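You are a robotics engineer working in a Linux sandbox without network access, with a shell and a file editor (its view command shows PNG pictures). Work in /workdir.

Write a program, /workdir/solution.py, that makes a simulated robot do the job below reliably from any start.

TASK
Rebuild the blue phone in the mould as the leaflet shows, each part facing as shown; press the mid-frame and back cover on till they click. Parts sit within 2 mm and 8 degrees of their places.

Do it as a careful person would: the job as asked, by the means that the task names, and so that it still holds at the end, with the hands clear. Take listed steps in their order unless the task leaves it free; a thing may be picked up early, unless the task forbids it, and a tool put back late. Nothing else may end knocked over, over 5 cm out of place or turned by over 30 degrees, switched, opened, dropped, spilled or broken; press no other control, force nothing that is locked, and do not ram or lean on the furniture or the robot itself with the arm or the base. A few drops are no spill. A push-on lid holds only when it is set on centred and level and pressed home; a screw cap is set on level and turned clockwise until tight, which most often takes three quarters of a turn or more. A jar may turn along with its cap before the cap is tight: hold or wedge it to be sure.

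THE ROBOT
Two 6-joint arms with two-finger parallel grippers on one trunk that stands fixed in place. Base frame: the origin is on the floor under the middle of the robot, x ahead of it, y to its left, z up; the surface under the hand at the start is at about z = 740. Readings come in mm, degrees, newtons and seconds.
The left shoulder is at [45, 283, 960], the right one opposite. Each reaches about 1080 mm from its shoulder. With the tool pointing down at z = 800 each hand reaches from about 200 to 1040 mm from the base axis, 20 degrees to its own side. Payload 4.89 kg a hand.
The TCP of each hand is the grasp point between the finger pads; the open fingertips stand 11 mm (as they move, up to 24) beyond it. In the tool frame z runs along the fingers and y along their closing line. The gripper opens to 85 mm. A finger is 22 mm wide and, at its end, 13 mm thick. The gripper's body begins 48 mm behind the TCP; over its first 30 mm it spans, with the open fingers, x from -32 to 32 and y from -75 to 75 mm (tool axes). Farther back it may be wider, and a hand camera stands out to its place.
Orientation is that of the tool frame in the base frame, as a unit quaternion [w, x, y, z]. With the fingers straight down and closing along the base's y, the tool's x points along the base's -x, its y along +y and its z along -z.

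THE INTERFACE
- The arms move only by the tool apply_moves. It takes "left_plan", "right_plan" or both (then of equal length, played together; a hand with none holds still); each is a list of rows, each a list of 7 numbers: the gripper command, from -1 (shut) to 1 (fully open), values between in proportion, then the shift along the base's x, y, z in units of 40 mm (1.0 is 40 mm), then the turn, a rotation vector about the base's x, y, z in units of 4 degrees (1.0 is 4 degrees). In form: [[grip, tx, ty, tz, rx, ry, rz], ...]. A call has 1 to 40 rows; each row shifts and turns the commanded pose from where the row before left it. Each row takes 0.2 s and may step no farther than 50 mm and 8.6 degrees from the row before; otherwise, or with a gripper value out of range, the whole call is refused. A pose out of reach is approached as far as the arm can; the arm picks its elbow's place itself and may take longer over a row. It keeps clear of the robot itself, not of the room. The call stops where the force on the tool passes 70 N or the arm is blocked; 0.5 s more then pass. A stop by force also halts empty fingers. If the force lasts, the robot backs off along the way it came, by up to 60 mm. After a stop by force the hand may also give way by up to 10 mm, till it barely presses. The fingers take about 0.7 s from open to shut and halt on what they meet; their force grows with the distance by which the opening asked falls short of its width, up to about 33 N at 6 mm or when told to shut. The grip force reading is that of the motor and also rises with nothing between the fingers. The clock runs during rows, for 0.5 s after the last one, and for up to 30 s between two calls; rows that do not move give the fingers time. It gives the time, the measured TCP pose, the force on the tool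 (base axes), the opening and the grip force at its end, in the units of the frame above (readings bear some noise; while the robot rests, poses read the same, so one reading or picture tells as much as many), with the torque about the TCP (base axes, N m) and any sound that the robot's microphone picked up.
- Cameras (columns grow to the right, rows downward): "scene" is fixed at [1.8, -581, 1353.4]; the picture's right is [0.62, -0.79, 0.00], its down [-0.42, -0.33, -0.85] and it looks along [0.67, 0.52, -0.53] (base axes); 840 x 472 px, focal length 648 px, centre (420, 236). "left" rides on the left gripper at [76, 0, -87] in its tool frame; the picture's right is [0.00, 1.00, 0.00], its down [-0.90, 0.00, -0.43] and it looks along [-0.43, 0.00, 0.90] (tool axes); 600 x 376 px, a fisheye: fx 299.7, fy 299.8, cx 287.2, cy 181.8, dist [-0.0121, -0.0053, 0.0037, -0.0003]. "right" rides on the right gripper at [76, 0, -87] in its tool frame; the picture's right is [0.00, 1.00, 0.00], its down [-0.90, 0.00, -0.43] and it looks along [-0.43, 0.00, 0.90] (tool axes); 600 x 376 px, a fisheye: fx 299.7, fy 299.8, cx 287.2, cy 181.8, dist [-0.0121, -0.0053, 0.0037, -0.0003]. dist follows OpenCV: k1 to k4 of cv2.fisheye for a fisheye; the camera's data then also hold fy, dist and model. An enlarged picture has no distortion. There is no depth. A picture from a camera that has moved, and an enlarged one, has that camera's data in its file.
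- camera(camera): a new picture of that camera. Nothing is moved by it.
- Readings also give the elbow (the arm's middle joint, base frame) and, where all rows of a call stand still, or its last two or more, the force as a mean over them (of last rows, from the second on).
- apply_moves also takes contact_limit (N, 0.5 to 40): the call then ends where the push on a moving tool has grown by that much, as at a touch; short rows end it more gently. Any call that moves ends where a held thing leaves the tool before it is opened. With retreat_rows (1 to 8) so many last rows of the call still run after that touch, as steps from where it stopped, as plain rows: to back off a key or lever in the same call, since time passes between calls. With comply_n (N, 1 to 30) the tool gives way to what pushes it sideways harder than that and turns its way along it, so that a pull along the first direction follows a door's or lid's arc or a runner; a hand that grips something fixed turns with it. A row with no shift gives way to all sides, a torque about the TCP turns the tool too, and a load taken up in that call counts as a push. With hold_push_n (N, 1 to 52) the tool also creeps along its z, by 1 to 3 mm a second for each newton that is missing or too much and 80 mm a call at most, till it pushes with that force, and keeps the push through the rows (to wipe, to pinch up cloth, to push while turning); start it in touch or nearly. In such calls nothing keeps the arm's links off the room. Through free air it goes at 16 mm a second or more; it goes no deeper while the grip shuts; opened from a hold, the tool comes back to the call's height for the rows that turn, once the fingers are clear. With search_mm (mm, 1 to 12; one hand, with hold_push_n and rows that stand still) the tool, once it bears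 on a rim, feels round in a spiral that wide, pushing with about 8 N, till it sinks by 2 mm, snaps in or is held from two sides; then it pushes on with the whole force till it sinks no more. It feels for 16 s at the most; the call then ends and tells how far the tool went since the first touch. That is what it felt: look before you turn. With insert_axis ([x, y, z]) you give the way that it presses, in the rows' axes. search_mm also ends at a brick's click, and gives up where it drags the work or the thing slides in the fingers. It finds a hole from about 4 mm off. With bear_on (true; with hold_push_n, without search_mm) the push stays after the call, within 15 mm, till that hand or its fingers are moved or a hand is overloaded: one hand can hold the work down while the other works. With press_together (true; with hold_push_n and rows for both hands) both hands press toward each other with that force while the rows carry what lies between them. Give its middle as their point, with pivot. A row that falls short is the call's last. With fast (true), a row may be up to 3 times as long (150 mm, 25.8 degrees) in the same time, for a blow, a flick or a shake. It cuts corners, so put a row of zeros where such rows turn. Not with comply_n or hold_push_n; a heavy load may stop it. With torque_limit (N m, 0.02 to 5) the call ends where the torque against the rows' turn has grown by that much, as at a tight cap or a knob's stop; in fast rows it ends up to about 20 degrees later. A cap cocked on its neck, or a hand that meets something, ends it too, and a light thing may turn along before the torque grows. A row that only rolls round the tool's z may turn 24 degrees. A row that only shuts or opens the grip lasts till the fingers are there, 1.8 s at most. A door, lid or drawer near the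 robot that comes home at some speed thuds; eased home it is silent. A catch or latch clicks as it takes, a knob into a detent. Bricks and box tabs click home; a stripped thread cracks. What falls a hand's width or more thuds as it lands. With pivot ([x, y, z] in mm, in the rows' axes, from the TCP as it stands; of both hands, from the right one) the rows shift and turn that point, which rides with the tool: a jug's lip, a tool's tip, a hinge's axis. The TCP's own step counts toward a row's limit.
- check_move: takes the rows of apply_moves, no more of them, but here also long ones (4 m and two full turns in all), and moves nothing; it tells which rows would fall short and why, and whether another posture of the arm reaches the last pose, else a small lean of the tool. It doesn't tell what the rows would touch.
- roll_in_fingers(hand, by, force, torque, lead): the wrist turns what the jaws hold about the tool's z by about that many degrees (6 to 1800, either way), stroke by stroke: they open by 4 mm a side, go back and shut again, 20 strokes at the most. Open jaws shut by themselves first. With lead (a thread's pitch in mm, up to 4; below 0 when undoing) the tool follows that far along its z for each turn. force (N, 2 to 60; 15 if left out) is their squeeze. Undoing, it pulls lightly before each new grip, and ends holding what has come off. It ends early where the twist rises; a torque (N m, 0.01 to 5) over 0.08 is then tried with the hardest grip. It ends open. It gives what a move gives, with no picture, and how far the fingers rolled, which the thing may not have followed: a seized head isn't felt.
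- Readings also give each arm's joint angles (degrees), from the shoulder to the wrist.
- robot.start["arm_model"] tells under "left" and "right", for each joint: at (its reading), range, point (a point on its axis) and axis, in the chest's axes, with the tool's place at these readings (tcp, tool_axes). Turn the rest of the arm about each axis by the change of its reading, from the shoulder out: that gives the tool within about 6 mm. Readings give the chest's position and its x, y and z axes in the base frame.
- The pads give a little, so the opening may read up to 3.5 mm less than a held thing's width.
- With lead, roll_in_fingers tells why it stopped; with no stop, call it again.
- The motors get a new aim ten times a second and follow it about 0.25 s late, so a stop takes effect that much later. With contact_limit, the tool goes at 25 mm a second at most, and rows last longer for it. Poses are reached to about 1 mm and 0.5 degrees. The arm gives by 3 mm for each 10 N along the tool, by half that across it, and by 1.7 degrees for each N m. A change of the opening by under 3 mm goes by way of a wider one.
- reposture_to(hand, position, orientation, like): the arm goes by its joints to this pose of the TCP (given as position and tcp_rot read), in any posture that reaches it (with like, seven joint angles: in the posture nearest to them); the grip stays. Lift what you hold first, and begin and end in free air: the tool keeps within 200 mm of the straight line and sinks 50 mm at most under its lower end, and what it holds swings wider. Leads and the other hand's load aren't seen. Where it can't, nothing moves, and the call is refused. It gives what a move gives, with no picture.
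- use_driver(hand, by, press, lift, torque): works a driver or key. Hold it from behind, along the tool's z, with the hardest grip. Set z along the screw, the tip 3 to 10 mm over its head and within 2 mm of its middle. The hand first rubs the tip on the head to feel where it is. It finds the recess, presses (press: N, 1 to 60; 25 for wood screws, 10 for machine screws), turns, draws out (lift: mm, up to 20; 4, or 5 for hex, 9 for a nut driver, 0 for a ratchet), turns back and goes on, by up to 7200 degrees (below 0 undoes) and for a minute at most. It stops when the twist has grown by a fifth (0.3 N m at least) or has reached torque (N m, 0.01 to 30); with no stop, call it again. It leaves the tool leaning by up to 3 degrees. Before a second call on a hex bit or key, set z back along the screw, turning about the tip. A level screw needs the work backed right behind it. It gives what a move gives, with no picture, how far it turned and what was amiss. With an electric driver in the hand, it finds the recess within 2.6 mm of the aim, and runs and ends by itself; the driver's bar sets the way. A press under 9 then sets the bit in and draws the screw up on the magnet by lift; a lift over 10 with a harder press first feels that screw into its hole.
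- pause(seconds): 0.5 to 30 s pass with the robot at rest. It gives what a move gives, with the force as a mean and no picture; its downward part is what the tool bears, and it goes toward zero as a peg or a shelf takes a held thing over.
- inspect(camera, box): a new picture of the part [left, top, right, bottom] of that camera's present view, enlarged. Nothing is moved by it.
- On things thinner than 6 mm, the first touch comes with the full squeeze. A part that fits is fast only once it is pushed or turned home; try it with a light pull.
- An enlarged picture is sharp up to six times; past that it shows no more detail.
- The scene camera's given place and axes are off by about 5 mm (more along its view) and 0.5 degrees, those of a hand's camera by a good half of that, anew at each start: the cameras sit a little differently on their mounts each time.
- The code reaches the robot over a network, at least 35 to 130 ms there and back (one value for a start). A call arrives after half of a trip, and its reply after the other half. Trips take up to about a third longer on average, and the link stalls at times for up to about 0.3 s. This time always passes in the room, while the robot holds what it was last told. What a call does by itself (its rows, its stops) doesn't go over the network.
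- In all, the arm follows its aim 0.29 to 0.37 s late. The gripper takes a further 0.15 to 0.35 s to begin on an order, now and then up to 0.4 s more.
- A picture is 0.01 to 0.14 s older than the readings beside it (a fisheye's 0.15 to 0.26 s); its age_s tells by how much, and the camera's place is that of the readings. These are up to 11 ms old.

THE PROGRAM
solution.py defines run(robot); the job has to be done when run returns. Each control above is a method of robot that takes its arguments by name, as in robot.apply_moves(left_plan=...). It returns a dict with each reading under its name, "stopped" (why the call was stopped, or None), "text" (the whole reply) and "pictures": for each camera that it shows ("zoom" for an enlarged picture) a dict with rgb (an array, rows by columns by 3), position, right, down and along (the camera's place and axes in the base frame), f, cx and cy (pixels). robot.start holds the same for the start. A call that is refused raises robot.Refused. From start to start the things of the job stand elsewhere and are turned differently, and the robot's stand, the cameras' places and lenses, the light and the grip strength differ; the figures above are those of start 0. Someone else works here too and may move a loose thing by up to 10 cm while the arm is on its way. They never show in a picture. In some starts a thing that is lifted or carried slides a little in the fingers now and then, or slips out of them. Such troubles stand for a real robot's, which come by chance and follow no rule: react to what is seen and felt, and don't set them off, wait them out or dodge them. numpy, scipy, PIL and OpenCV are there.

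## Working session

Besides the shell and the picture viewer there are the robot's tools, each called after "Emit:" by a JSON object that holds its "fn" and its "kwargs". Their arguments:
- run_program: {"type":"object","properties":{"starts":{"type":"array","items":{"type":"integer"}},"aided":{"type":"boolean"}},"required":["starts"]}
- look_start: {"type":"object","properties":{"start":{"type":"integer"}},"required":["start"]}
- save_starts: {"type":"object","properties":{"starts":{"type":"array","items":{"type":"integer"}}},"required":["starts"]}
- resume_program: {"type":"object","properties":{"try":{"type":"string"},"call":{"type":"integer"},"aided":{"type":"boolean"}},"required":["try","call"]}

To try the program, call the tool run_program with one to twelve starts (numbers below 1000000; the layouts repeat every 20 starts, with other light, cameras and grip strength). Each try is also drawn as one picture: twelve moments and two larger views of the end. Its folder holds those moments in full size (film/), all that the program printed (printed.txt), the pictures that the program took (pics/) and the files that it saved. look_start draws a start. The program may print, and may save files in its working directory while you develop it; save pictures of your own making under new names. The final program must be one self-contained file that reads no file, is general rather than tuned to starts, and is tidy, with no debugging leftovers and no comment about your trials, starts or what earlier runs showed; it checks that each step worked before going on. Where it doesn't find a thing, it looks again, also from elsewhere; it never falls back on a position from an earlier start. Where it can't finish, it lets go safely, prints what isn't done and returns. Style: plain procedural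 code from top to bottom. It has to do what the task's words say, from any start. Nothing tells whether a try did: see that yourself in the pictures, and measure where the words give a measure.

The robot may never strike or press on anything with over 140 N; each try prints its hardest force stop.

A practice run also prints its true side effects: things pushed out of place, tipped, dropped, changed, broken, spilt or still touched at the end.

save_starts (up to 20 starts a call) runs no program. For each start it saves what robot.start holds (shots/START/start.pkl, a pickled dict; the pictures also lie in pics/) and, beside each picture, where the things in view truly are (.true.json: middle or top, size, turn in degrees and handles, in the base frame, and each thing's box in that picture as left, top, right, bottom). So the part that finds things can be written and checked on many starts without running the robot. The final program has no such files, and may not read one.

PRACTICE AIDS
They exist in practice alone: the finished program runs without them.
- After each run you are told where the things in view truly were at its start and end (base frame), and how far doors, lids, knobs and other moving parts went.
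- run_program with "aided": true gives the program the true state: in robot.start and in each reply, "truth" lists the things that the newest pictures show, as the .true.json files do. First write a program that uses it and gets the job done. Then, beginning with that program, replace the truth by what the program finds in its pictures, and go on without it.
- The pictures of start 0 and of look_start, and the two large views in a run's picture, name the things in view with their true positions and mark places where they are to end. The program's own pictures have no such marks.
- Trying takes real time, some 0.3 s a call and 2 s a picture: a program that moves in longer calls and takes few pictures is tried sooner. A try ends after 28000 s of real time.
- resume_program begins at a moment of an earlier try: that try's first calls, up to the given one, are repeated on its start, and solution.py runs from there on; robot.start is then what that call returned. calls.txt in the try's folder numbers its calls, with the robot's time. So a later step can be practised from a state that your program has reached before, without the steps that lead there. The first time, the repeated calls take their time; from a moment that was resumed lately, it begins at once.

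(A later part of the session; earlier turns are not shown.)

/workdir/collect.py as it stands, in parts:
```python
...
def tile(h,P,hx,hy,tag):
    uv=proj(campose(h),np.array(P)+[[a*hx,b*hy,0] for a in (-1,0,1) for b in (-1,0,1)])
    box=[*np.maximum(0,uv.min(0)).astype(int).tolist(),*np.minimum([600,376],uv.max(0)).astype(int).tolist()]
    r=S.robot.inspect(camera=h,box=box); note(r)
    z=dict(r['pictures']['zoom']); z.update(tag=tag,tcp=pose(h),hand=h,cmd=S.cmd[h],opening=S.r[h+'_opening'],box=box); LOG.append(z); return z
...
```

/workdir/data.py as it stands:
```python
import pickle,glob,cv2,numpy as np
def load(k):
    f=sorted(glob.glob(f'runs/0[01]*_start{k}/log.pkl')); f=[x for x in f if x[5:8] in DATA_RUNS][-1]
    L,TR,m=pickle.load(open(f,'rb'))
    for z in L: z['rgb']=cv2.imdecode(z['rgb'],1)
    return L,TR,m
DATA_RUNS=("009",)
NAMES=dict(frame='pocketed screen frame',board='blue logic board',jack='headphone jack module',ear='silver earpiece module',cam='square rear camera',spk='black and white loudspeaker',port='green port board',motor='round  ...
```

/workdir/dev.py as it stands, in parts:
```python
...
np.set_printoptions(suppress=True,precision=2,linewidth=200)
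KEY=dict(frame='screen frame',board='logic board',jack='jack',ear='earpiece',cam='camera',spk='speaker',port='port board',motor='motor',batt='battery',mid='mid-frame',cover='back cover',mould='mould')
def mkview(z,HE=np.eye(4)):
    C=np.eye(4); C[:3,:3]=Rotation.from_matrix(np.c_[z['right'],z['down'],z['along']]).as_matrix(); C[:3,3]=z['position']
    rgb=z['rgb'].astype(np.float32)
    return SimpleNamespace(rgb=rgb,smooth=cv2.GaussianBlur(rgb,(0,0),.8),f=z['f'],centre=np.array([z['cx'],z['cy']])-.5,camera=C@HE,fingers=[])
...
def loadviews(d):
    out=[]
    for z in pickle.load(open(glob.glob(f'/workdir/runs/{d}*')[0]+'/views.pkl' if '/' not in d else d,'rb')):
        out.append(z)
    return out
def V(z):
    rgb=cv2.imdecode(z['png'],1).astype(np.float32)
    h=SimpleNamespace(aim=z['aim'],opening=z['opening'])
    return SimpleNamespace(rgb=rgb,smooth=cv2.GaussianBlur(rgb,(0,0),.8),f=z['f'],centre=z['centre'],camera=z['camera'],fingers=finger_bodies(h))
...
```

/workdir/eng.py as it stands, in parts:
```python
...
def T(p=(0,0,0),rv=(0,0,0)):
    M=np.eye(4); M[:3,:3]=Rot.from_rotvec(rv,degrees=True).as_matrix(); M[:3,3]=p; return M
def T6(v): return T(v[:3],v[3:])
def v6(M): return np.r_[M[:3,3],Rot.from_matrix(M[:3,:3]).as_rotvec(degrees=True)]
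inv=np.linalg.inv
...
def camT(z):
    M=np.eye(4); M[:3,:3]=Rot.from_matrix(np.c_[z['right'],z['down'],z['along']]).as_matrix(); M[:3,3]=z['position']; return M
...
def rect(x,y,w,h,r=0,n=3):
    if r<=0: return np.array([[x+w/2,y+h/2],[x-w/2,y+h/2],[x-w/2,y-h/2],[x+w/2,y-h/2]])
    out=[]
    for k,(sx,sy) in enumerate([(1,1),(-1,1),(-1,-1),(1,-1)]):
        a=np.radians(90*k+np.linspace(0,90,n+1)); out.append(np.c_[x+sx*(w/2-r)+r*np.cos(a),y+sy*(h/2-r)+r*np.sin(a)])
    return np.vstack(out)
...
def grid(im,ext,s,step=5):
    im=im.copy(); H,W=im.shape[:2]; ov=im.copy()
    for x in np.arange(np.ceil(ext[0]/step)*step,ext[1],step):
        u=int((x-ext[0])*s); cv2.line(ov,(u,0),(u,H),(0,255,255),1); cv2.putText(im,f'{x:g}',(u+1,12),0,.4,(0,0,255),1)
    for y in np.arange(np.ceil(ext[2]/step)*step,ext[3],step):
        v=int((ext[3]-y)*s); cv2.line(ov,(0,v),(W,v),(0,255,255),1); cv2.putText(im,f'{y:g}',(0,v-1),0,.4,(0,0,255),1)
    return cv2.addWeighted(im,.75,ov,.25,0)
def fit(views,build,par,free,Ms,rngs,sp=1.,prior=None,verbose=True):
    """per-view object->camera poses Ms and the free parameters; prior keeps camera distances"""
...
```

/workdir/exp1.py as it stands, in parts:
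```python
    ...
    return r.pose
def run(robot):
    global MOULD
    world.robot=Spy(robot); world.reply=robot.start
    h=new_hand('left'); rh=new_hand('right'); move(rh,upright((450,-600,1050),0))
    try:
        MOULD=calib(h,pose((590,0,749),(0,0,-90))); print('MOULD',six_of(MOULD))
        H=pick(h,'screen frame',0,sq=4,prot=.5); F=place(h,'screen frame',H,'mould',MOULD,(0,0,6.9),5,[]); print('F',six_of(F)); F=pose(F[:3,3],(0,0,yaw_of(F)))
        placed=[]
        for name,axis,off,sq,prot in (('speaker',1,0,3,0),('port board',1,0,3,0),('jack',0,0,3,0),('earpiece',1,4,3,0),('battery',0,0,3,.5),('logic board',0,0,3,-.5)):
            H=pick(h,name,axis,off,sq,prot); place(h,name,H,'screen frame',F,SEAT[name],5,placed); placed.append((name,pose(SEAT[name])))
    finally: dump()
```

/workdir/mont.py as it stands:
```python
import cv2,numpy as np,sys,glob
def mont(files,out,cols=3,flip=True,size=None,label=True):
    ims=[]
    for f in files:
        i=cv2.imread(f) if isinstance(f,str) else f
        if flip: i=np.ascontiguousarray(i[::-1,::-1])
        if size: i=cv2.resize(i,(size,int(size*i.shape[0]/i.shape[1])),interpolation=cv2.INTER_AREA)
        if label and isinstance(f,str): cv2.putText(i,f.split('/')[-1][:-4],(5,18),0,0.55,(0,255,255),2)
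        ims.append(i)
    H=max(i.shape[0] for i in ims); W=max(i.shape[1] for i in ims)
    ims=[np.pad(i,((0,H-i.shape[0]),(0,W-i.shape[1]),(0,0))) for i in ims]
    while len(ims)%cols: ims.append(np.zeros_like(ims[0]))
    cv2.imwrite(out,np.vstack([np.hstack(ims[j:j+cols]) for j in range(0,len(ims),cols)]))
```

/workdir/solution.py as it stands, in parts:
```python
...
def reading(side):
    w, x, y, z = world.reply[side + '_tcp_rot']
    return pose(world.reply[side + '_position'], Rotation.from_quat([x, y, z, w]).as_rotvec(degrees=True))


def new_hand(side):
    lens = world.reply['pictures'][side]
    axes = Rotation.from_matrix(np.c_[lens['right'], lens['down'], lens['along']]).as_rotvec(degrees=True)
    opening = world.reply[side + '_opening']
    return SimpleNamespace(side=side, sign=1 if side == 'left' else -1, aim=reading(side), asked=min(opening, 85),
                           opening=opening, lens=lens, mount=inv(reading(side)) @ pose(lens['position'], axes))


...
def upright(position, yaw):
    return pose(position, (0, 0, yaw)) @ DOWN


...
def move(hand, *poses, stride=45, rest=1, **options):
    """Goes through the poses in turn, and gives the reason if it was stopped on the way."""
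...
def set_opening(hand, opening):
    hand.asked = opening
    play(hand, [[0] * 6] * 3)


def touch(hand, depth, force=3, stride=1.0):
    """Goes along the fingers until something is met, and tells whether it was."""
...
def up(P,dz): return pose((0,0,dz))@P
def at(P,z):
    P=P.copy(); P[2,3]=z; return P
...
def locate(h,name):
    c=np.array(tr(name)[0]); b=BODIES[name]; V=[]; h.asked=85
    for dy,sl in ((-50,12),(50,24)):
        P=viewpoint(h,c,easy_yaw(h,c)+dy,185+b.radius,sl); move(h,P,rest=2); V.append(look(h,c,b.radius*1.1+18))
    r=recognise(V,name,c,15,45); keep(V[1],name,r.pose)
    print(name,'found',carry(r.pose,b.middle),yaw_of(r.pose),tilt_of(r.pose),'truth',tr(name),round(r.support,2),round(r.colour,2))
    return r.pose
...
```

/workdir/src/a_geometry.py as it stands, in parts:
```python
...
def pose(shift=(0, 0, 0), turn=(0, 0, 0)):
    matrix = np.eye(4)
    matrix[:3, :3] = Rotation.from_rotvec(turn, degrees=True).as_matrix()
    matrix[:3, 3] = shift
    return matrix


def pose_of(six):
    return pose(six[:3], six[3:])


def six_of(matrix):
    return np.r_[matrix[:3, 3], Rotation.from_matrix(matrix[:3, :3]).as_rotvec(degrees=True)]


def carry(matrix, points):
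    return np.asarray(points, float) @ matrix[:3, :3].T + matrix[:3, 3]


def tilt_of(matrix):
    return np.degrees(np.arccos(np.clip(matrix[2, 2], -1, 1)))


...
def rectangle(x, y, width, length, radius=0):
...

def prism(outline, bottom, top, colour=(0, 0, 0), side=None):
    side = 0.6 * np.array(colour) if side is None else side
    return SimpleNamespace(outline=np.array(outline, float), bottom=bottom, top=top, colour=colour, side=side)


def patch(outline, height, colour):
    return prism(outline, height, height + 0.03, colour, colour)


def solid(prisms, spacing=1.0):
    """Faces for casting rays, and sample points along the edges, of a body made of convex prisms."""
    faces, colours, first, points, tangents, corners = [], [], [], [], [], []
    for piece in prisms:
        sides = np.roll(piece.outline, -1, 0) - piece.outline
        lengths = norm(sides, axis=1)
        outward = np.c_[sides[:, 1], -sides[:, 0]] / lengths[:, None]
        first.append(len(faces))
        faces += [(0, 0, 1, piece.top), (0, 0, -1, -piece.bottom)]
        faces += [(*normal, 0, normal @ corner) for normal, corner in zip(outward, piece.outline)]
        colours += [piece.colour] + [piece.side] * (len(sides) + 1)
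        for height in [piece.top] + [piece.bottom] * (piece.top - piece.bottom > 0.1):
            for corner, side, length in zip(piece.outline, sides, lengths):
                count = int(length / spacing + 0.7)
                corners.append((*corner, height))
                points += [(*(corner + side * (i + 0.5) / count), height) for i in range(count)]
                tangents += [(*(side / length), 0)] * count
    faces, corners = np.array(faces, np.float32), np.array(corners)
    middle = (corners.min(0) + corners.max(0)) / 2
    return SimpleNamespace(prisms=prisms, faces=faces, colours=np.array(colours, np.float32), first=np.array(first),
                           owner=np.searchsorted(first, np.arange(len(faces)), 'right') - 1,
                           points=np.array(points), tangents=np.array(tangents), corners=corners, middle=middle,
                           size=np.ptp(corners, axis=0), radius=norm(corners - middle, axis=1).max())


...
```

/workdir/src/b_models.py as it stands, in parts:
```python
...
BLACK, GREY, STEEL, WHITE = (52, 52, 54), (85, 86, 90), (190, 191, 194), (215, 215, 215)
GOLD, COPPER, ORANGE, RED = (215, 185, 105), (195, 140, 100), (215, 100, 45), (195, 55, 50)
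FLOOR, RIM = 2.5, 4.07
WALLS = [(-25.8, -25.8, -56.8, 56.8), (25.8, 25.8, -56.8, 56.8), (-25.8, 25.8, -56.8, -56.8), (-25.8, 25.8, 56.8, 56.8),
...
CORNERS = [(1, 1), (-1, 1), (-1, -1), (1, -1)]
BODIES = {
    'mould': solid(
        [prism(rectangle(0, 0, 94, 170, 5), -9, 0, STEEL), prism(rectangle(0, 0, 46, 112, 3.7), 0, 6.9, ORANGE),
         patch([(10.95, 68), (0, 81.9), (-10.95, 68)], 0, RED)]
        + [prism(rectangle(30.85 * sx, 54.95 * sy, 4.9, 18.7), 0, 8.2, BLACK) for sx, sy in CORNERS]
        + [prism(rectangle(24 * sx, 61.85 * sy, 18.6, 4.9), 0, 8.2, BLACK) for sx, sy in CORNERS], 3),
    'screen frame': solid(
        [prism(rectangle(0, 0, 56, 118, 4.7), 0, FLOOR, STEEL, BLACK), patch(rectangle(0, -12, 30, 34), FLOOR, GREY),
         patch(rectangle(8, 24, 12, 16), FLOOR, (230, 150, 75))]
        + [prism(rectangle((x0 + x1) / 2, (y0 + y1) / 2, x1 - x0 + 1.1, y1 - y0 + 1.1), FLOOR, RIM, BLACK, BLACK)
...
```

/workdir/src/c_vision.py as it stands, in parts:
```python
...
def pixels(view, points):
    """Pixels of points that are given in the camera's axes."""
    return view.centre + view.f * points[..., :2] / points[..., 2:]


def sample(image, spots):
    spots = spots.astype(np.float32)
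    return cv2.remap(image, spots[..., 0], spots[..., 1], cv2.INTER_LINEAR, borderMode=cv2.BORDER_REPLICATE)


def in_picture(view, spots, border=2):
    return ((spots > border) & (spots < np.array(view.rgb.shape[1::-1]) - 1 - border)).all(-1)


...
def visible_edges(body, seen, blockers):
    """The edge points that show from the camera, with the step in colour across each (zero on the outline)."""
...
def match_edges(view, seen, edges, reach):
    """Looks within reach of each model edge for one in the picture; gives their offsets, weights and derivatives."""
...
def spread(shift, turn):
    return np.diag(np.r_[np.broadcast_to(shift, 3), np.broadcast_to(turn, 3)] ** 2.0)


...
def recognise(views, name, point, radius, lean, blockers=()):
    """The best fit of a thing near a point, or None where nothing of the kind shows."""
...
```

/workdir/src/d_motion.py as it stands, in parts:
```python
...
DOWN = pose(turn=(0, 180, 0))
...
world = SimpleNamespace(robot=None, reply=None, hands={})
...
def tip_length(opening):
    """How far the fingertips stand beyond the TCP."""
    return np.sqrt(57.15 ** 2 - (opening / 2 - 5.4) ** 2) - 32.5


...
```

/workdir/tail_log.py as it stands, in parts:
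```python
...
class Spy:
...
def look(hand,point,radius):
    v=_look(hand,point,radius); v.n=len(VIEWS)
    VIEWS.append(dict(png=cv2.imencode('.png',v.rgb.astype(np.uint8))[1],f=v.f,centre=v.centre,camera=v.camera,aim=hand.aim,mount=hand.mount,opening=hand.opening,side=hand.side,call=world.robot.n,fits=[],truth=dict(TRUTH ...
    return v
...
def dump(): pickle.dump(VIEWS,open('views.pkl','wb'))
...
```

View /workdir/v/a.png

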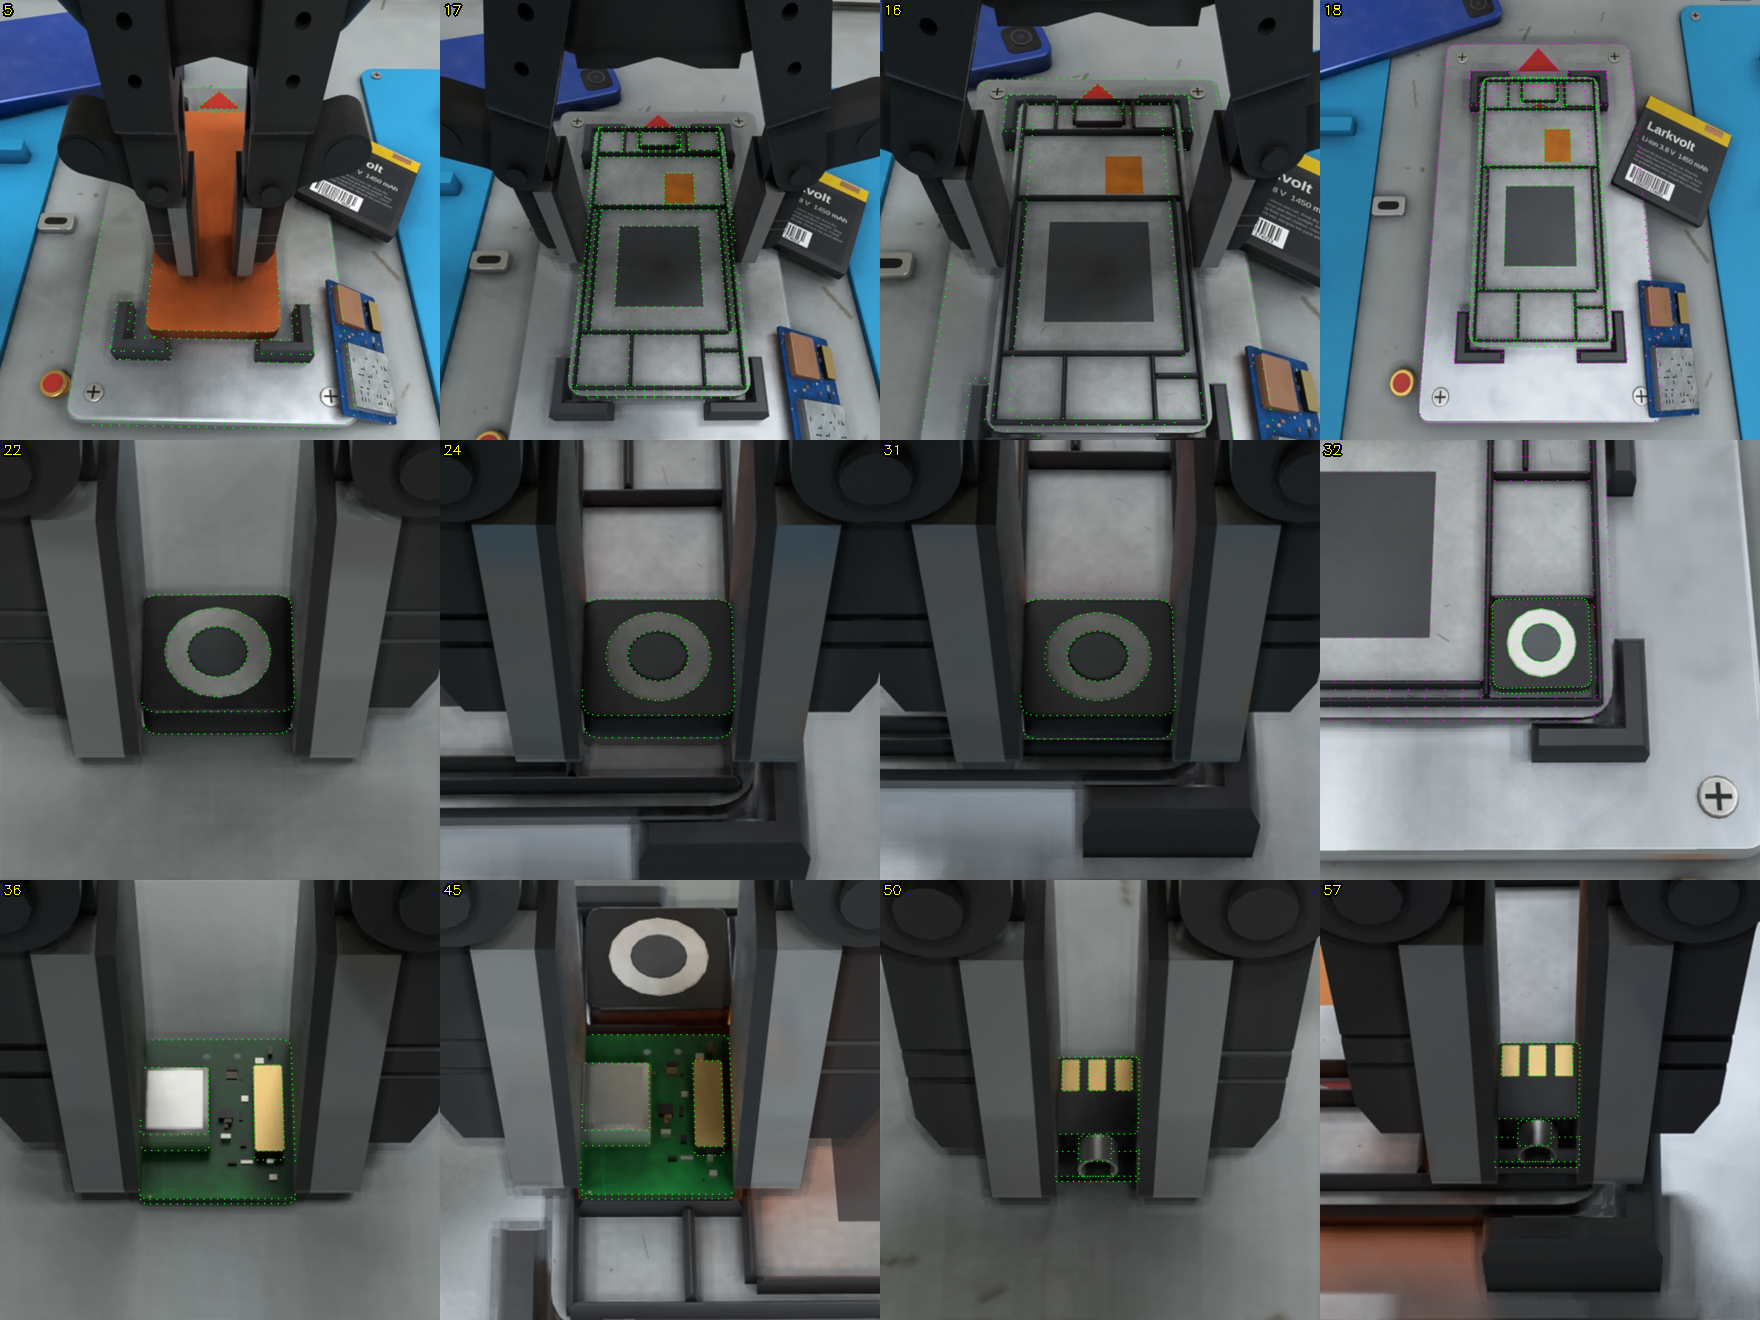

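```bash
cd /workdir; python -c "
from dev import *
HE=pose_of(np.array([-0.3,-4.7,-5.5,-0.07,0.08,-0.1]))
L=pickle.load(open('runs/006_start0/log.pkl','rb'))
W=[z for z in L if z['tag'] in('mould','rep')]; print(len(W),[z['tag'] for z in W])
M=pose((590,0,749),(0,0,-90)); ims=[]
for z in L:
    if z['tag'] in (NAMES['board'],NAMES['motor'],NAMES['batt']):
        v=mkview(z,HE); 
        for sx,sy in CORNERS:
            p=carry(inv(v.camera)@M,(26*sx,57*sy,4)); uv=pixels(v,p)
            if in_picture(v,uv,40):
                r=int(v.f*20/p[2]); ims.append(cv2.resize(cv2.getRectSubPix((255*(v.rgb[...,::-1]/255)**.6).astype(np.uint8),(2*r,2*r),tuple(map(float,uv))),(400,400),interpolation=cv2.INTER_CUBIC))
print(len(ims)); mont(ims[:8],'v/a.png',4)
"
```

```text
51 ['rep', 'rep', 'rep', 'rep', 'rep', 'rep', 'rep', 'rep', 'rep', 'rep', 'rep', 'rep', 'rep', 'rep', 'rep', 'rep', 'rep', 'rep', 'rep', 'rep', 'rep', 'rep', 'rep', 'rep', 'rep', 'rep', 'rep', 'rep', 'rep', 'rep', 'rep', 'rep', 'rep', 'rep', 'rep', 'rep', 'mould', 'mould', 'mould', 'mould', 'mould', 'mould', 'mould', 'mould', 'mould', 'mould', 'mould', 'mould', 'mould', 'mould', 'mould']
9
```

View /workdir/v/a.png

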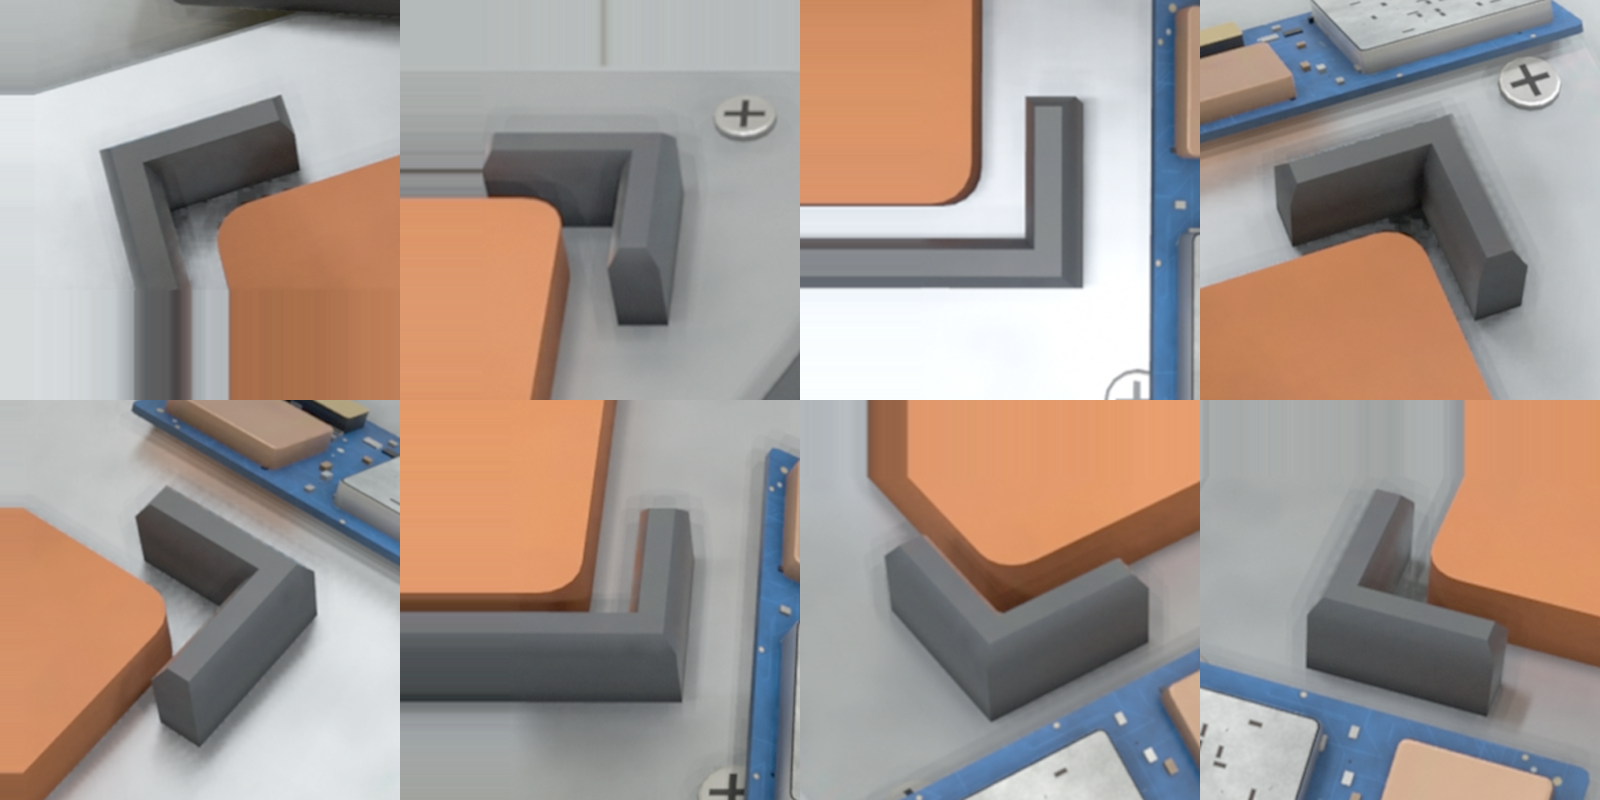

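```bash
cd /workdir; cat > m8.py <<'EOF'
from eng import *
from mont import mont
np.set_printoptions(suppress=True,precision=2,linewidth=200)
HE=T6(np.array([-0.3,-4.7,-5.5,-0.07,0.08,-0.1]))
L=[z for z in pickle.load(open('runs/006_start0/log.pkl','rb')) if z['tag']=='mould']+pickle.load(open('runs/005_start0/log.pkl','rb'))[:19]
def build(p):
    g=type('g',(),p)
    m=[(rect(0,0,94,170,5),-9,0,(170,170,175),''),(rect(0,0,g.pw,112,g.pr,2),0,g.ph,(210,100,45),'tb'),
       (np.array([[g.tw/2,g.t0],[0,g.t1],[-g.tw/2,g.t0]]),0,.03,(205,45,45),'t')]
    for sx in (-1,1):
        for sy in (-1,1):
            for t,z0,z1,fl in ((g.t,0,g.h1,'tb'),(g.t2,g.h1,g.h2,'t')):
                m.append((rect(sx*g.cx,sy*(g.cy+t/2+g.ey)/2,t,g.cy+t/2-g.ey),z0,z1,(60,60,64),fl))
                m.append((rect(sx*(g.cx+t/2+g.ex)/2,sy*g.cy,g.cx+t/2-g.ex,t),z0,z1,(60,60,64),fl))
    return m
par=dict(pw=46,pr=3.7,ph=6.9,tw=21.9,t0=68,t1=81.9,cx=30.85,cy=61.85,t=4.9,t2=2.8,ey=45.6,ex=14.7,h1=7.3,h2=9)
O=T([590,0,749],[0,0,-90])
Ms=[inv(camT(z)@HE)@O for z in L]; pri=Ms
par,Ms,ms=fit(L,build,par,[],Ms,[(2,0),(1.5,0),(1,0)],sp=2,prior=pri,verbose=False)
par,Ms,ms=fit(L,build,par,list(par),Ms,[(1,1),(.7,1),(.5,1),(.5,1),(.4,1),(.4,1)],sp=2)
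Os=np.array([v6(camT(z)@HE@M) for z,M in zip(L,Ms)]); print(np.c_[Os,[M[2,3] for M in Ms]][::2])
from scipy.optimize import least_squares
def res(x):
    out=[]
    for z,M in zip(L,Ms):
        M=M.copy(); M[:3,3]*=1+x[12]/100
        out.append(v6(inv(O@T6(x[6:12]))@camT(z)@T6(x[:6])@M)*[1,1,1,4,4,4])
    return np.ravel(out)
r=least_squares(res,np.zeros(13)); print(r.x, r.fun.reshape(-1,6).std(0))
EOF
python m8.py
```

```text
res mm [0.02 0.03 0.03 0.02 0.03 0.02 0.03 0.02 0.04 0.02 0.03 0.03 0.02 0.02 0.02 0.02 0.02 0.04 0.02 0.02 0.03 0.02 0.03 0.02 0.02 0.02 0.04 0.02 0.02 0.03 0.02 0.02 0.02 0.03]
{'pw': 45.97, 'pr': 3.29, 'ph': 6.88, 'tw': 21.84, 't0': 68.07, 't1': 81.91, 'cx': 30.88, 'cy': 61.92, 't': 4.92, 't2': 2.63, 'ey': 45.49, 'ex': 14.46, 'h1': 7.48, 'h2': 9.18}
[[590.24   1.12 747.85  -0.22   0.01 -89.97 180.16]
 [589.12   0.48 747.33  -0.14  -0.03 -89.96 199.31]
 [589.81   0.33 747.45  -0.17  -0.09 -90.02 308.29]
 [589.07  -0.05 747.6   -0.01  -0.16 -90.02 180.41]
 [590.3   -0.88 746.48   0.11  -0.01 -89.92 198.72]
 [588.92  -0.47 746.75   0.13   0.15 -90.   309.09]
 [588.88  -0.38 748.54   0.09   0.13 -89.99 179.27]
 [589.83  -0.46 748.39   0.13   0.15 -90.03 199.13]
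 [589.5   -0.05 747.74   0.02  -0.24 -89.92 267.54]
 [589.09  -0.55 748.1   -0.06  -0.18 -89.92 211.28]
 [588.84  -0.69 747.97  -0.17  -0.12 -90.13 199.68]
 [590.12  -1.66 748.08  -0.17  -0.13 -89.93 272.98]
 [588.67  -0.56 748.19   0.03  -0.17 -89.94 211.82]
 [590.03  -0.33 747.95   0.05   0.01 -89.94 195.36]
 [589.74  -0.09 748.49   0.18   0.11 -89.95 270.57]
 [590.39  -0.55 748.15   0.09   0.05 -89.91 212.36]
 [590.68  -0.71 747.95   0.09   0.14 -89.91 202.64]]
[-0.37 -3.96 -6.02  0.06  0.09 -0.03  0.34 -0.29 -0.91 -0.01 -0.01 -0.03  0.17] [0.66 0.56 0.51 0.25 0.31 0.21]
```

```bash
cd /workdir; python - <<'EOF'
s=open('src/a_geometry.py').read()
s=s.replace('''def prism(outline, bottom, top, colour=(0, 0, 0), side=None):
    side = 0.6 * np.array(colour) if side is None else side
    return SimpleNamespace(outline=np.array(outline, float), bottom=bottom, top=top, colour=colour, side=side)
''','''def prism(outline, bottom, top, colour=(0, 0, 0), side=None, sharp=True):
    side = 0.6 * np.array(colour) if side is None else side
    return SimpleNamespace(outline=np.array(outline, float), bottom=bottom, top=top, colour=colour, side=side,
                           sharp=sharp)
''').replace("count = int(length / spacing + 0.7)","count = int(length / spacing + 0.7) * piece.sharp")
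open('src/a_geometry.py','w').write(s)
s=open('src/b_models.py').read()
a=s.index("    'mould': solid("); b=s.index("    'screen frame'")
s=s[:a]+'''    'mould': solid(
        [prism(rectangle(0, 0, 94, 170, 5), -9, 0, STEEL, sharp=False),
         prism(rectangle(0, 0, 46, 112, 3.3), 0, PAD, ORANGE), patch([(10.92, 68.07), (0, 81.9), (-10.92, 68.07)], 0, RED)]
        + [prism(arm, bottom, top, BLACK, BLACK) for sx, sy in CORNERS
           for thick, bottom, top in ((4.92, 0, 7.5), (2.63, 7.5, 9.2))
           for arm in (rectangle(30.9 * sx, (53.7 + thick / 4) * sy, thick, 16.4 + thick / 2),
                       rectangle((22.7 + thick / 4) * sx, 61.9 * sy, 16.4 + thick / 2, thick))], 3),
'''+s[b:]
s=s.replace("FLOOR, RIM = 2.5, 4.07","PAD, FLOOR, RIM = 6.9, 2.5, 4.07")
open('src/b_models.py','w').write(s)
EOF
cat > cal.py <<'EOF'
from dev import *
import os
def calib(st):
    f=f'v/cal{st}.pkl'; L,TR,m=load(st)
    if os.path.exists(f): return (L,TR,*pickle.load(open(f,'rb')))
    data=[]
    for z in L:
        if z['tag']=='mould':
            v=mkview(z); r=recognise([v],'mould',m-[0,0,7],25,10); data.append((z['hand']=='right',v.camera,inv(v.camera)@r.pose)); print(st,z['hand'],round(r.support,2),round(r.colour,2),six_of(r.pose))
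    def res(x):
        M=pose((x[12],x[13],749),(0,0,x[14]))
        return np.r_[np.ravel([six_of(inv(M)@c@pose_of(x[6*k:6*k+6])@s)*[1,1,1,4,4,4] for k,c,s in data]),x[:12]*np.tile([.1,.1,.1,2,2,2],2),(x[14]+90)*10]
    x=least_squares(res,np.r_[np.zeros(12),m[:2],-90]).x; print(x)
    out=({'left':pose_of(x[:6]),'right':pose_of(x[6:12])},pose((x[12],x[13],749),(0,0,x[14]))); pickle.dump(out,open(f,'wb'))
    return (L,TR,*out)
if __name__=='__main__':
    s=2.4; xs=np.arange(-340,340,1/s); ys=np.arange(200,-200,-1/s); X,Y=np.meshgrid(xs,ys); ims=[]
    for st in (1,2,3,8,13,19):
        L,TR,HE,M=calib(st); P=carry(M,np.dstack([X,Y,0*X+2])); out=np.zeros((*X.shape,3),np.uint8); best=np.full(X.shape,300.)
        for z in L:
            if z['tag']!='tile': continue
            v=mkview(z,HE[z['hand']]); uv=pixels(v,carry(inv(v.camera),P)); e=abs(uv-299.5).max(2); k=e<best; best[k]=e[k]; out[k]=sample(v.rgb,uv)[k]
        ims.append(out)
    im=np.median(ims,0).astype(np.uint8)[...,::-1].copy(); cv2.imwrite('v/median.png',im)
    import eng; cv2.imwrite('v/a.png',eng.grid(im,(-340,340,-200,200),s,20))
EOF
python cal.py | grep -v left | grep -v right
```

```text
[ -0.08  -2.8    1.35  -0.32   0.19   0.18   0.82   0.36  -5.75   0.13  -0.25   0.03 490.14 100.01 -89.99]
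[ -0.47  -0.64   3.25  -0.19  -0.21   0.14   2.59   1.39  -1.67  -0.02  -0.57   0.1  589.82  50.21 -89.98]
[ -2.69   0.69   2.43  -0.38   0.05   0.01  -2.7   -1.9    0.99  -0.11  -0.09  -0.13 539.9   -0.   -90.  ]
[ -2.65  -0.87   6.3   -0.05  -0.04   0.08   0.86  -0.78  -4.14  -0.15  -0.4   -0.28 489.96  50.52 -90.  ]
[ -0.33  -1.03  -3.56  -0.03   0.19  -0.01   0.2   -0.87   5.18  -0.12  -0.27  -0.01 489.56 -50.27 -90.  ]
[ -1.2    3.9   -1.38  -0.11  -0.16  -0.08  -1.21  -1.85   1.23  -0.33  -0.46  -0.25 489.83  -0.08 -90.  ]
```

View /workdir/v/a.png

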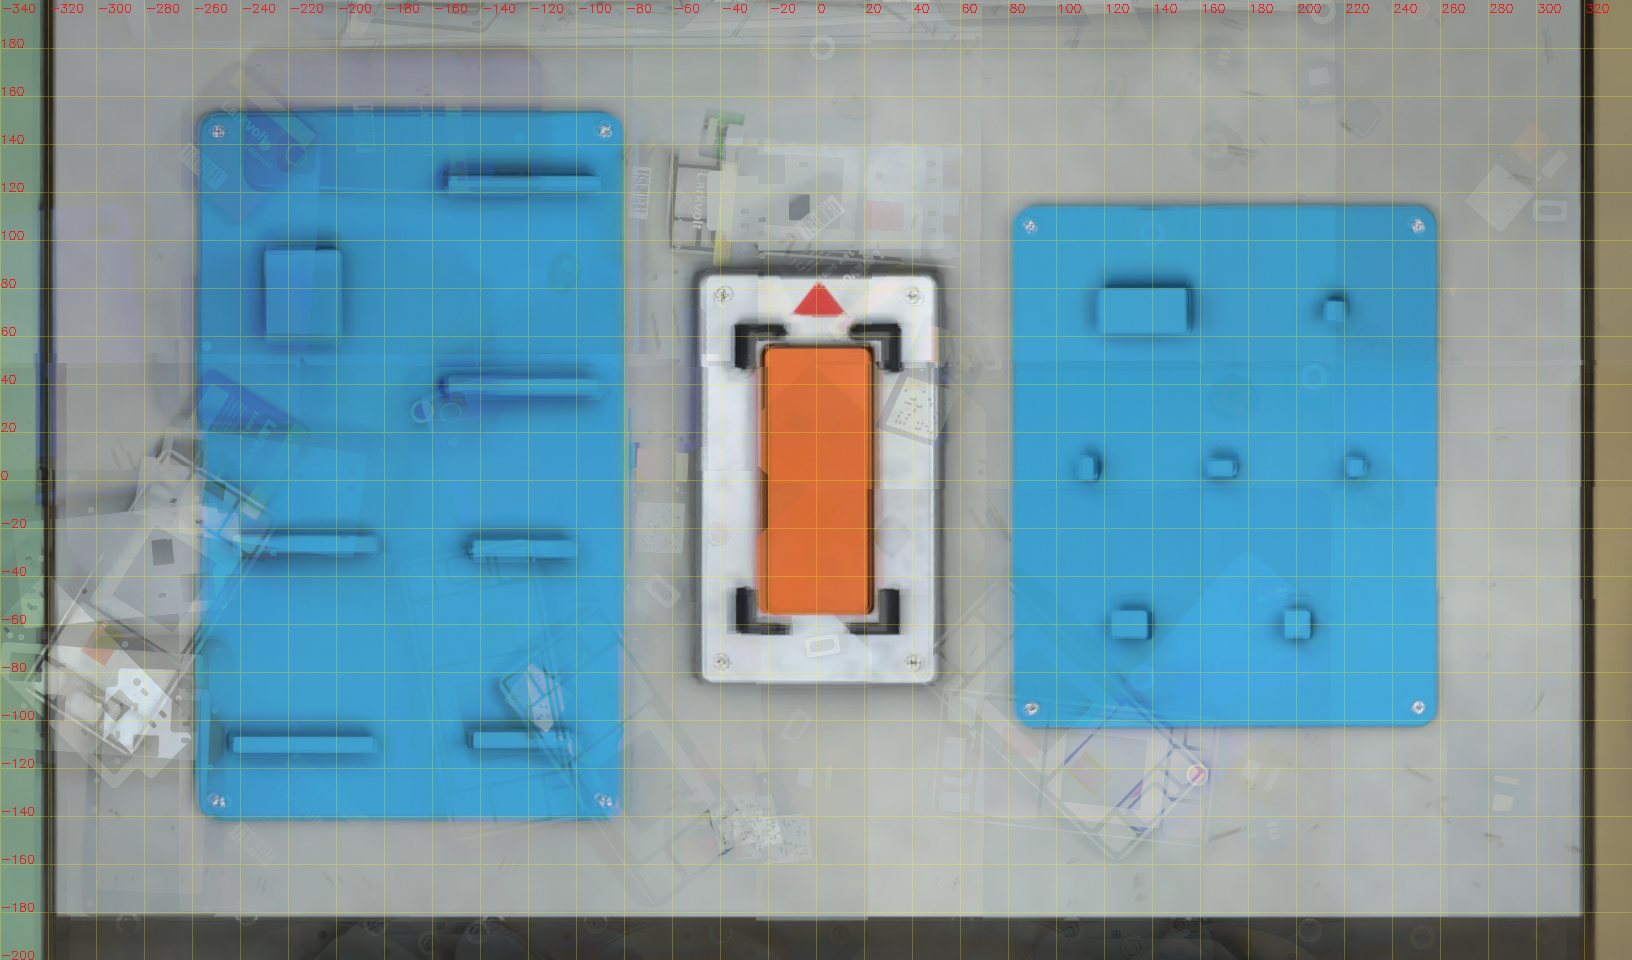

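```bash
cd /workdir; cat > m9.py <<'EOF'
from cal import *
views=[]
for st in (1,2,3,8,13,19):
    L,TR,HE,M=calib(st)
    for z in L:
        v=mkview(z,HE[z['hand']]); v.camera=inv(M)@v.camera; v.rgb=z['rgb']; v.smooth=v.smooth.astype(np.uint8); views.append(v)
F=[(-123,124,64,6,2),(-122,39,66,6,2),(-213,-26.5,60,6,2),(-123,-28.5,44,6,2),(-214,-110,60,6,2),(-123,-108,44,6,2),(-214,77,32,38,2),(136,71,38,19,2),(216,71,8,8,2),(112.5,5,7,10,2),(168,5,11,7,2),(224,5,7,7,2),(130,-60,15,12,2),(200,-60,11,12,2),(-169,6,178,296,-6),(170,6,178,218,-6),(0,0,100,170,-1)]
B=(60,165,220)
for f in F:
    p=np.array(f,float); mat=f[2]>90; z0=-9 if mat else -6
    def mk(p): return solid([prism(rectangle(*p[:4],6 if mat else 0),z0,p[4],B,(30,100,150))]+([] if mat else [prism(rectangle(*f[:2],150,150),-9,-6,B,sharp=False)]),4 if mat else 1)
    for reach in (2,1.5,1,.8):
        b=mk(p); J=[];R=[];W=[]; n=0
        for v in views:
            seen=inv(v.camera); c=carry(seen,b.points)
            if (c[:,2]<10).any() or in_picture(v,pixels(v,c)).mean()<.25: continue
            e=visible_edges(b,seen,[]); k=in_picture(v,pixels(v,carry(seen,e[0])),5); e=[x[k] for x in e]
            if len(e[0])<8: continue
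            w=SimpleNamespace(**vars(v)); w.smooth=v.smooth.astype(np.float32)*2
            o,wt,s=match_edges(w,seen,e,reach); P=e[0]; top=P[:,2]>z0+.1
            J.append(np.c_[s[:,0],s[:,1],s[:,0]*(P[:,0]-p[0])/p[2],s[:,1]*(P[:,1]-p[1])/p[3],s[:,2]*top]); R.append(o); W.append(wt); n+=1
        J=np.vstack(J);R=np.hstack(R);W=np.hstack(W); d=np.zeros(5)
        for i in range(5):
            w=W/(1+((R-J@d)/.5)**2); d=np.linalg.solve(J.T@(w[:,None]*J)+np.eye(5),J.T@(w*R))
        p+=d
    print(n,p)
EOF
python m9.py; python - <<'EOF'
import json,glob,numpy as np
for k in range(20):
    T={}
    for f in glob.glob(f'/workdir/shots/{k}/pics/*.true.json'):
        for t in json.load(open(f))['things']: T[t['name']]=t
    ref=None
    if 'label feeder' in T: ref=np.array(T['label feeder']['centre'][:2])+[79,440]
    elif 'orange narrow plug' in T: ref=np.array(T['orange narrow plug']['centre'][:2])+[63,-418]
    l=T.get('leaflet')
    print(k,ref,l and (np.array(l['centre'][:2])-ref,l['yaw'],l['size'],l['tilt']) if ref is not None else None)
EOF
```

```text
0 [590.   0.] None
1 [490. 100.] (array([296.,   0.]), -90.0, [420.0, 193.0, 265.0], 0)
2 [590.  50.] None
3 [540.   0.] None
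4 [540.   0.] (array([301., -14.]), -91.0, [420.0, 193.0, 265.0], 0)
5 [540.  50.] (array([290., -12.]), -93.0, [420.0, 193.0, 265.0], 0)
6 [590.   0.] None
7 [490. 100.] (array([296.,   0.]), -90.0, [420.0, 193.0, 265.0], 0)
8 [490.  50.] (array([279.,  76.]), -90.0, [420.0, 193.0, 265.0], 0)
9 [490.   0.] (array([284., -76.]), -91.0, [420.0, 193.0, 265.0], 0)
10 [ 540. -100.] (array([291., -60.]), -91.0, [420.0, 193.0, 265.0], 0)
11 [540. -50.] (array([297.,  71.]), -93.0, [420.0, 193.0, 265.0], 0)
12 [490.   0.] (array([302., -22.]), -89.0, [420.0, 193.0, 265.0], 0)
13 [490. -50.] (array([285.,  -9.]), -88.0, [420.0, 193.0, 265.0], 0)
14 [490. -50.] (array([286.,  50.]), -91.0, [420.0, 193.0, 265.0], 0)
15 [540. -50.] (array([302.,  -6.]), -91.0, [420.0, 193.0, 265.0], 0)
16 [490. -50.] (array([278., -53.]), -87.0, [420.0, 193.0, 265.0], 0)
17 [ 490. -100.] (array([292.,  21.]), -90.0, [420.0, 193.0, 265.0], 0)
18 [490.   0.] (array([296., -48.]), -86.0, [420.0, 193.0, 265.0], 0)
19 [490.   0.] (array([296.,   8.]), -91.0, [420.0, 193.0, 265.0], 0)Traceback (most recent call last):
  File "/workdir/m9.py", line 13, in <module>
    b=mk(p); J=[];R=[];W=[]; n=0
  File "/workdir/m9.py", line 11, in mk
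    def mk(p): return solid([prism(rectangle(*p[:4],6 if mat else 0),z0,p[4],B,(30,100,150))]+([] if mat else [prism(rectangle(*f[:2],150,150),-9,-6,B,sharp=False)]),4 if mat else 1)
                      ~~~~~^^^^^^^^^^^^^^^^^^^^^^^^^^^^^^^^^^^^^^^^^^^^^^^^^^^^^^^^^^^^^^^^^^^^^^^^^^^^^^^^^^^^^^^^^^^^^^^^^^^^^^^^^^^^^^^^^^^^^^^^^^^^^^^^^^^^^^^^^^^^^^^^^^^^^^^^^^^
  File "/workdir/src/a_geometry.py", line 93, in solid
    for height in [piece.top] + [piece.bottom] * (piece.top - piece.bottom > 0.1):
                                ~~~~~~~~~~~~~~~^~~~~~~~~~~~~~~~~~~~~~~~~~~~~~~~~~
TypeError: can't multiply sequence by non-int of type 'numpy.bool'
```

```bash
cd /workdir; sed -i 's/for height in \[piece.top\] + \[piece.bottom\] \* (piece.top - piece.bottom > 0.1):/for height in [piece.top, piece.bottom] if piece.top - piece.bottom > 0.1 else [piece.top]:/' src/a_geometry.py; python m9.py
```

```text
22 [-122.51  123.55   62.04    6.26    1.1 ]
55 [-122.47   39.34   64.37    7.59    1.94]
24 [-213.35  -26.13   59.97    6.92    1.08]
54 [-122.41  -28.4    45.24    7.53    2.72]
22 [-213.41 -110.24   60.07    6.63    1.69]
12 [-122.72 -107.79   44.43    7.9     2.24]
28 [-213.55   77.21   31.99   37.76    2.53]
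24 [135.44  70.64  37.56  19.66   2.21]
18 [214.95  70.55   8.21   9.18   3.51]
48 [112.15   5.13   6.44   9.55   2.25]
18 [168.04   5.11  11.1    6.75   2.18]
14 [224.25   5.21   6.97   7.14   2.23]
21 [130.26 -60.26  14.74  11.49   2.09]
15 [199.96 -59.41  11.54  13.28   2.38]
38 [-167.98    5.61  178.76  295.53   -7.28]
37 [168.81   5.45 178.26 216.57  -8.34]
74 [ -0.38   0.2   97.69 170.02  -2.26]
```

```bash
cd /workdir; python - <<'EOF'
s=open('exp1.py').read()
open('exp_lib.py','w').write(s[:s.index('def run(robot)')]+'''
def boot(robot):
    world.robot=Spy(robot); r=dict(robot.pause(seconds=.5)); r['pictures']={s:world.robot.camera(camera=s)['pictures'][s] for s in ('left','right')}; world.reply=r
''')
EOF
python - <<'EOF'
import sys; sys.path.insert(0,'/workdir')
import os; os.chdir('/workdir')
from dev import *
L=loadviews('010_'); data=[]; M=pose((590,0,745),(0,0,-90))
for z in L[:7]:
    v=V(z); r=fit([v],'mould',z['fits'][0][1],spread(3,1),3); data.append((z['aim'],inv(v.camera)@r.pose)); print(round(r.support,2),round(r.colour,2))
m0=L[0]['mount']
def res(x):
    M=pose(x[6:9],(0,0,x[9]))
    return np.r_[np.ravel([six_of(inv(M)@a@m0@pose_of(x[:6])@s)*[1,1,1,4,4,4] for a,s in data[:5]]),x[:6]*[.1,.1,.1,1.5,1.5,1.5],3*(carry(m0@pose_of(x[:6])@data[4][1],(0,-25,6.9))[2]-24.64)]
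x=least_squares(res,np.r_[np.zeros(6),M[:3,3],-90]); print(x.x,x.fun); mount=m0@pose_of(x.x[:6]); print(six_of(mount).tolist()); pickle.dump(mount,open('v/mount0.pkl','wb'))
for i in (10,12,17,22,23,24,31,36,37,38,45,50,51,52,57,90,92,96):
    z=L[i]; n,P=z['fits'][0]; g=DOWN@pose((0,0,-tip_length(z['opening'])))@mount@inv(z['camera'])@P; print(i,n,g[:3,3],round(tilt_of(g),1))
EOF
```

```text
0.96 0.87
0.98 0.88
0.97 0.89
0.98 0.89
0.89 0.78
0.89 0.81
0.89 0.78
[  0.12  -2.11  -7.3    0.17   0.01  -0.12 591.03   0.23 749.12 -89.97] [-0.42 -0.01  0.47 -0.87  0.31 -0.73  0.18 -0.3   0.55  0.18  0.15  0.08 -0.77 -0.12 -0.23  0.3   0.75 -0.04  0.65 -0.14 -0.47  0.1  -1.1   0.12  0.35  0.56 -0.32  0.36 -0.67  0.57  0.01 -0.21 -0.73
  0.25  0.02 -0.18  0.02]
[82.15339439491109, -0.6926791576040767, -90.57241689206535, -19.945546977775393, -19.873582767578448, 88.21991236638897]
10 screen frame [ 1.55 -0.23 -0.66] 0.2
12 screen frame [ 1.56 -0.21 -0.67] 0.2
17 screen frame [ 1.55 -0.19 -0.64] 0.3
22 speaker [ 2.14 -0.24 -0.46] 2.8
23 speaker [ 2.36 -0.27 -0.75] 3.0
24 speaker [ 2.36 -0.28 -0.76] 2.4
31 speaker [ 0.87 -0.24  1.03] 1.0
36 port board [-0.17 -0.21  0.66] 0.5
37 port board [ 0.05 -0.23  0.37] 0.3
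38 port board [ 0.48 -0.19 -0.22] 1.2
45 port board [ 0.69 -0.19 -0.49] 1.4
50 jack [ 0.02 -0.28 -0.21] 2.6
51 jack [ 0.01 -0.29 -0.23] 3.0
52 jack [-0.46 -0.29  0.39] 2.6
57 jack [-1.01 -0.29  1.1 ] 3.3
90 logic board [ 0.46 -0.34 -0.69] 0.8
92 logic board [ 0.31 -0.32 -0.63] 0.7
96 logic board [ 0.29 -0.33 -0.58] 0.9
```

```bash
cd /workdir; cat > exp2.py <<'EOF'
def run(robot):
    global MOULD
    boot(robot); h=new_hand('left'); h.mount=pose_of(np.array([82.153,-0.693,-90.572,-19.9455,-19.8736,88.2199]))
    MOULD=M=pose((590.3,0,749),(0,0,-90)); F=M@pose((0,0,7))
    try:
        # finger profile on the left block (x -229.5..-197.5, y 58.3..96.1, top +2.2)
        h.asked=10; move(h,at(h.aim,850),upright(carry(M,(-213,40,60)),-90)); print(h.opening); o=h.opening/2
        for e in (3,6,7.5,9,10.5,12,13.5,15,18):
            # tool y along mould y: outer face of a finger faces the block
            move(h,upright(carry(M,(-213.5,58.3-o-e,2.2+24.6+3)),-90)); t=touch(h,14); print('y',e,t,round(h.aim[2,3]-24.6-751.2,1)); move(h,up(h.aim,12))
        for e in (9,10,11,12,13):
            move(h,upright(carry(M,(-213.5,58.3-e,2.2+24.6+3)),0)); t=touch(h,14); print('x',e,t,round(h.aim[2,3]-24.6-751.2,1)); move(h,up(h.aim,12))
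        move(h,at(h.aim,850))
        # drag the camera
        P=locate(h,'camera'); h.asked=0; c=P[:3,3]; move(h,upright(c+[0,0,80],0),upright(c+[3,0,5.2+24.6+8],0)); t=touch(h,12); print('on camera',t,h.aim[:3,3],world.reply['left_wrist_force'])
        move(h,up(h.aim,-1.2),rest=3); print(world.reply['left_wrist_force']); move(h,pose((15,0,0))@h.aim,stride=2); print(world.reply['left_wrist_force'],world.reply['left_position']); move(h,up(h.aim,60))
        P=locate(h,'camera')
        # re-pick the board from its pocket
        h.asked=55; G=F@pose((0,27.6,4.7+tip_length(49.6)),(0,0,90))@DOWN; move(h,at(G,850),up(G,6)); t=touch(h,10); print('board',t,(inv(G)@h.aim)[:3,3]); set_opening(h,46.6); print(h.opening,world.reply['left_finger_force'])
        move(h,up(h.aim,15)); look(h,h.aim[:3,3]-[0,0,22],35); move(h,up(h.aim,-15)); set_opening(h,55); move(h,up(h.aim,60))
        # drag the mid-frame a little
        P=locate(h,'mid-frame'); h.asked=0; c=carry(P,(0,0,5.85)); move(h,upright(c+[0,0,80],0),upright(c+[0,0,24.6+8],0)); t=touch(h,12); print('on mid',t,h.aim[:3,3])
        move(h,pose((0,25,0))@h.aim,stride=2,hold_push_n=4); print(world.reply['text'][:400],world.reply['left_wrist_force'],world.reply['left_position']); h.aim=reading('left'); move(h,up(h.aim,60))
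        P=locate(h,'mid-frame')
    finally: dump()
EOF
cat src/[a-d]_*.py tail_log.py exp_lib.py exp2.py > solution.py; tail -3 runs/010_start0/calls.txt | cut -c1-200
```

```text
221 317.0 s apply_moves
222 318.6 s apply_moves
223 318.7 s inspect
```

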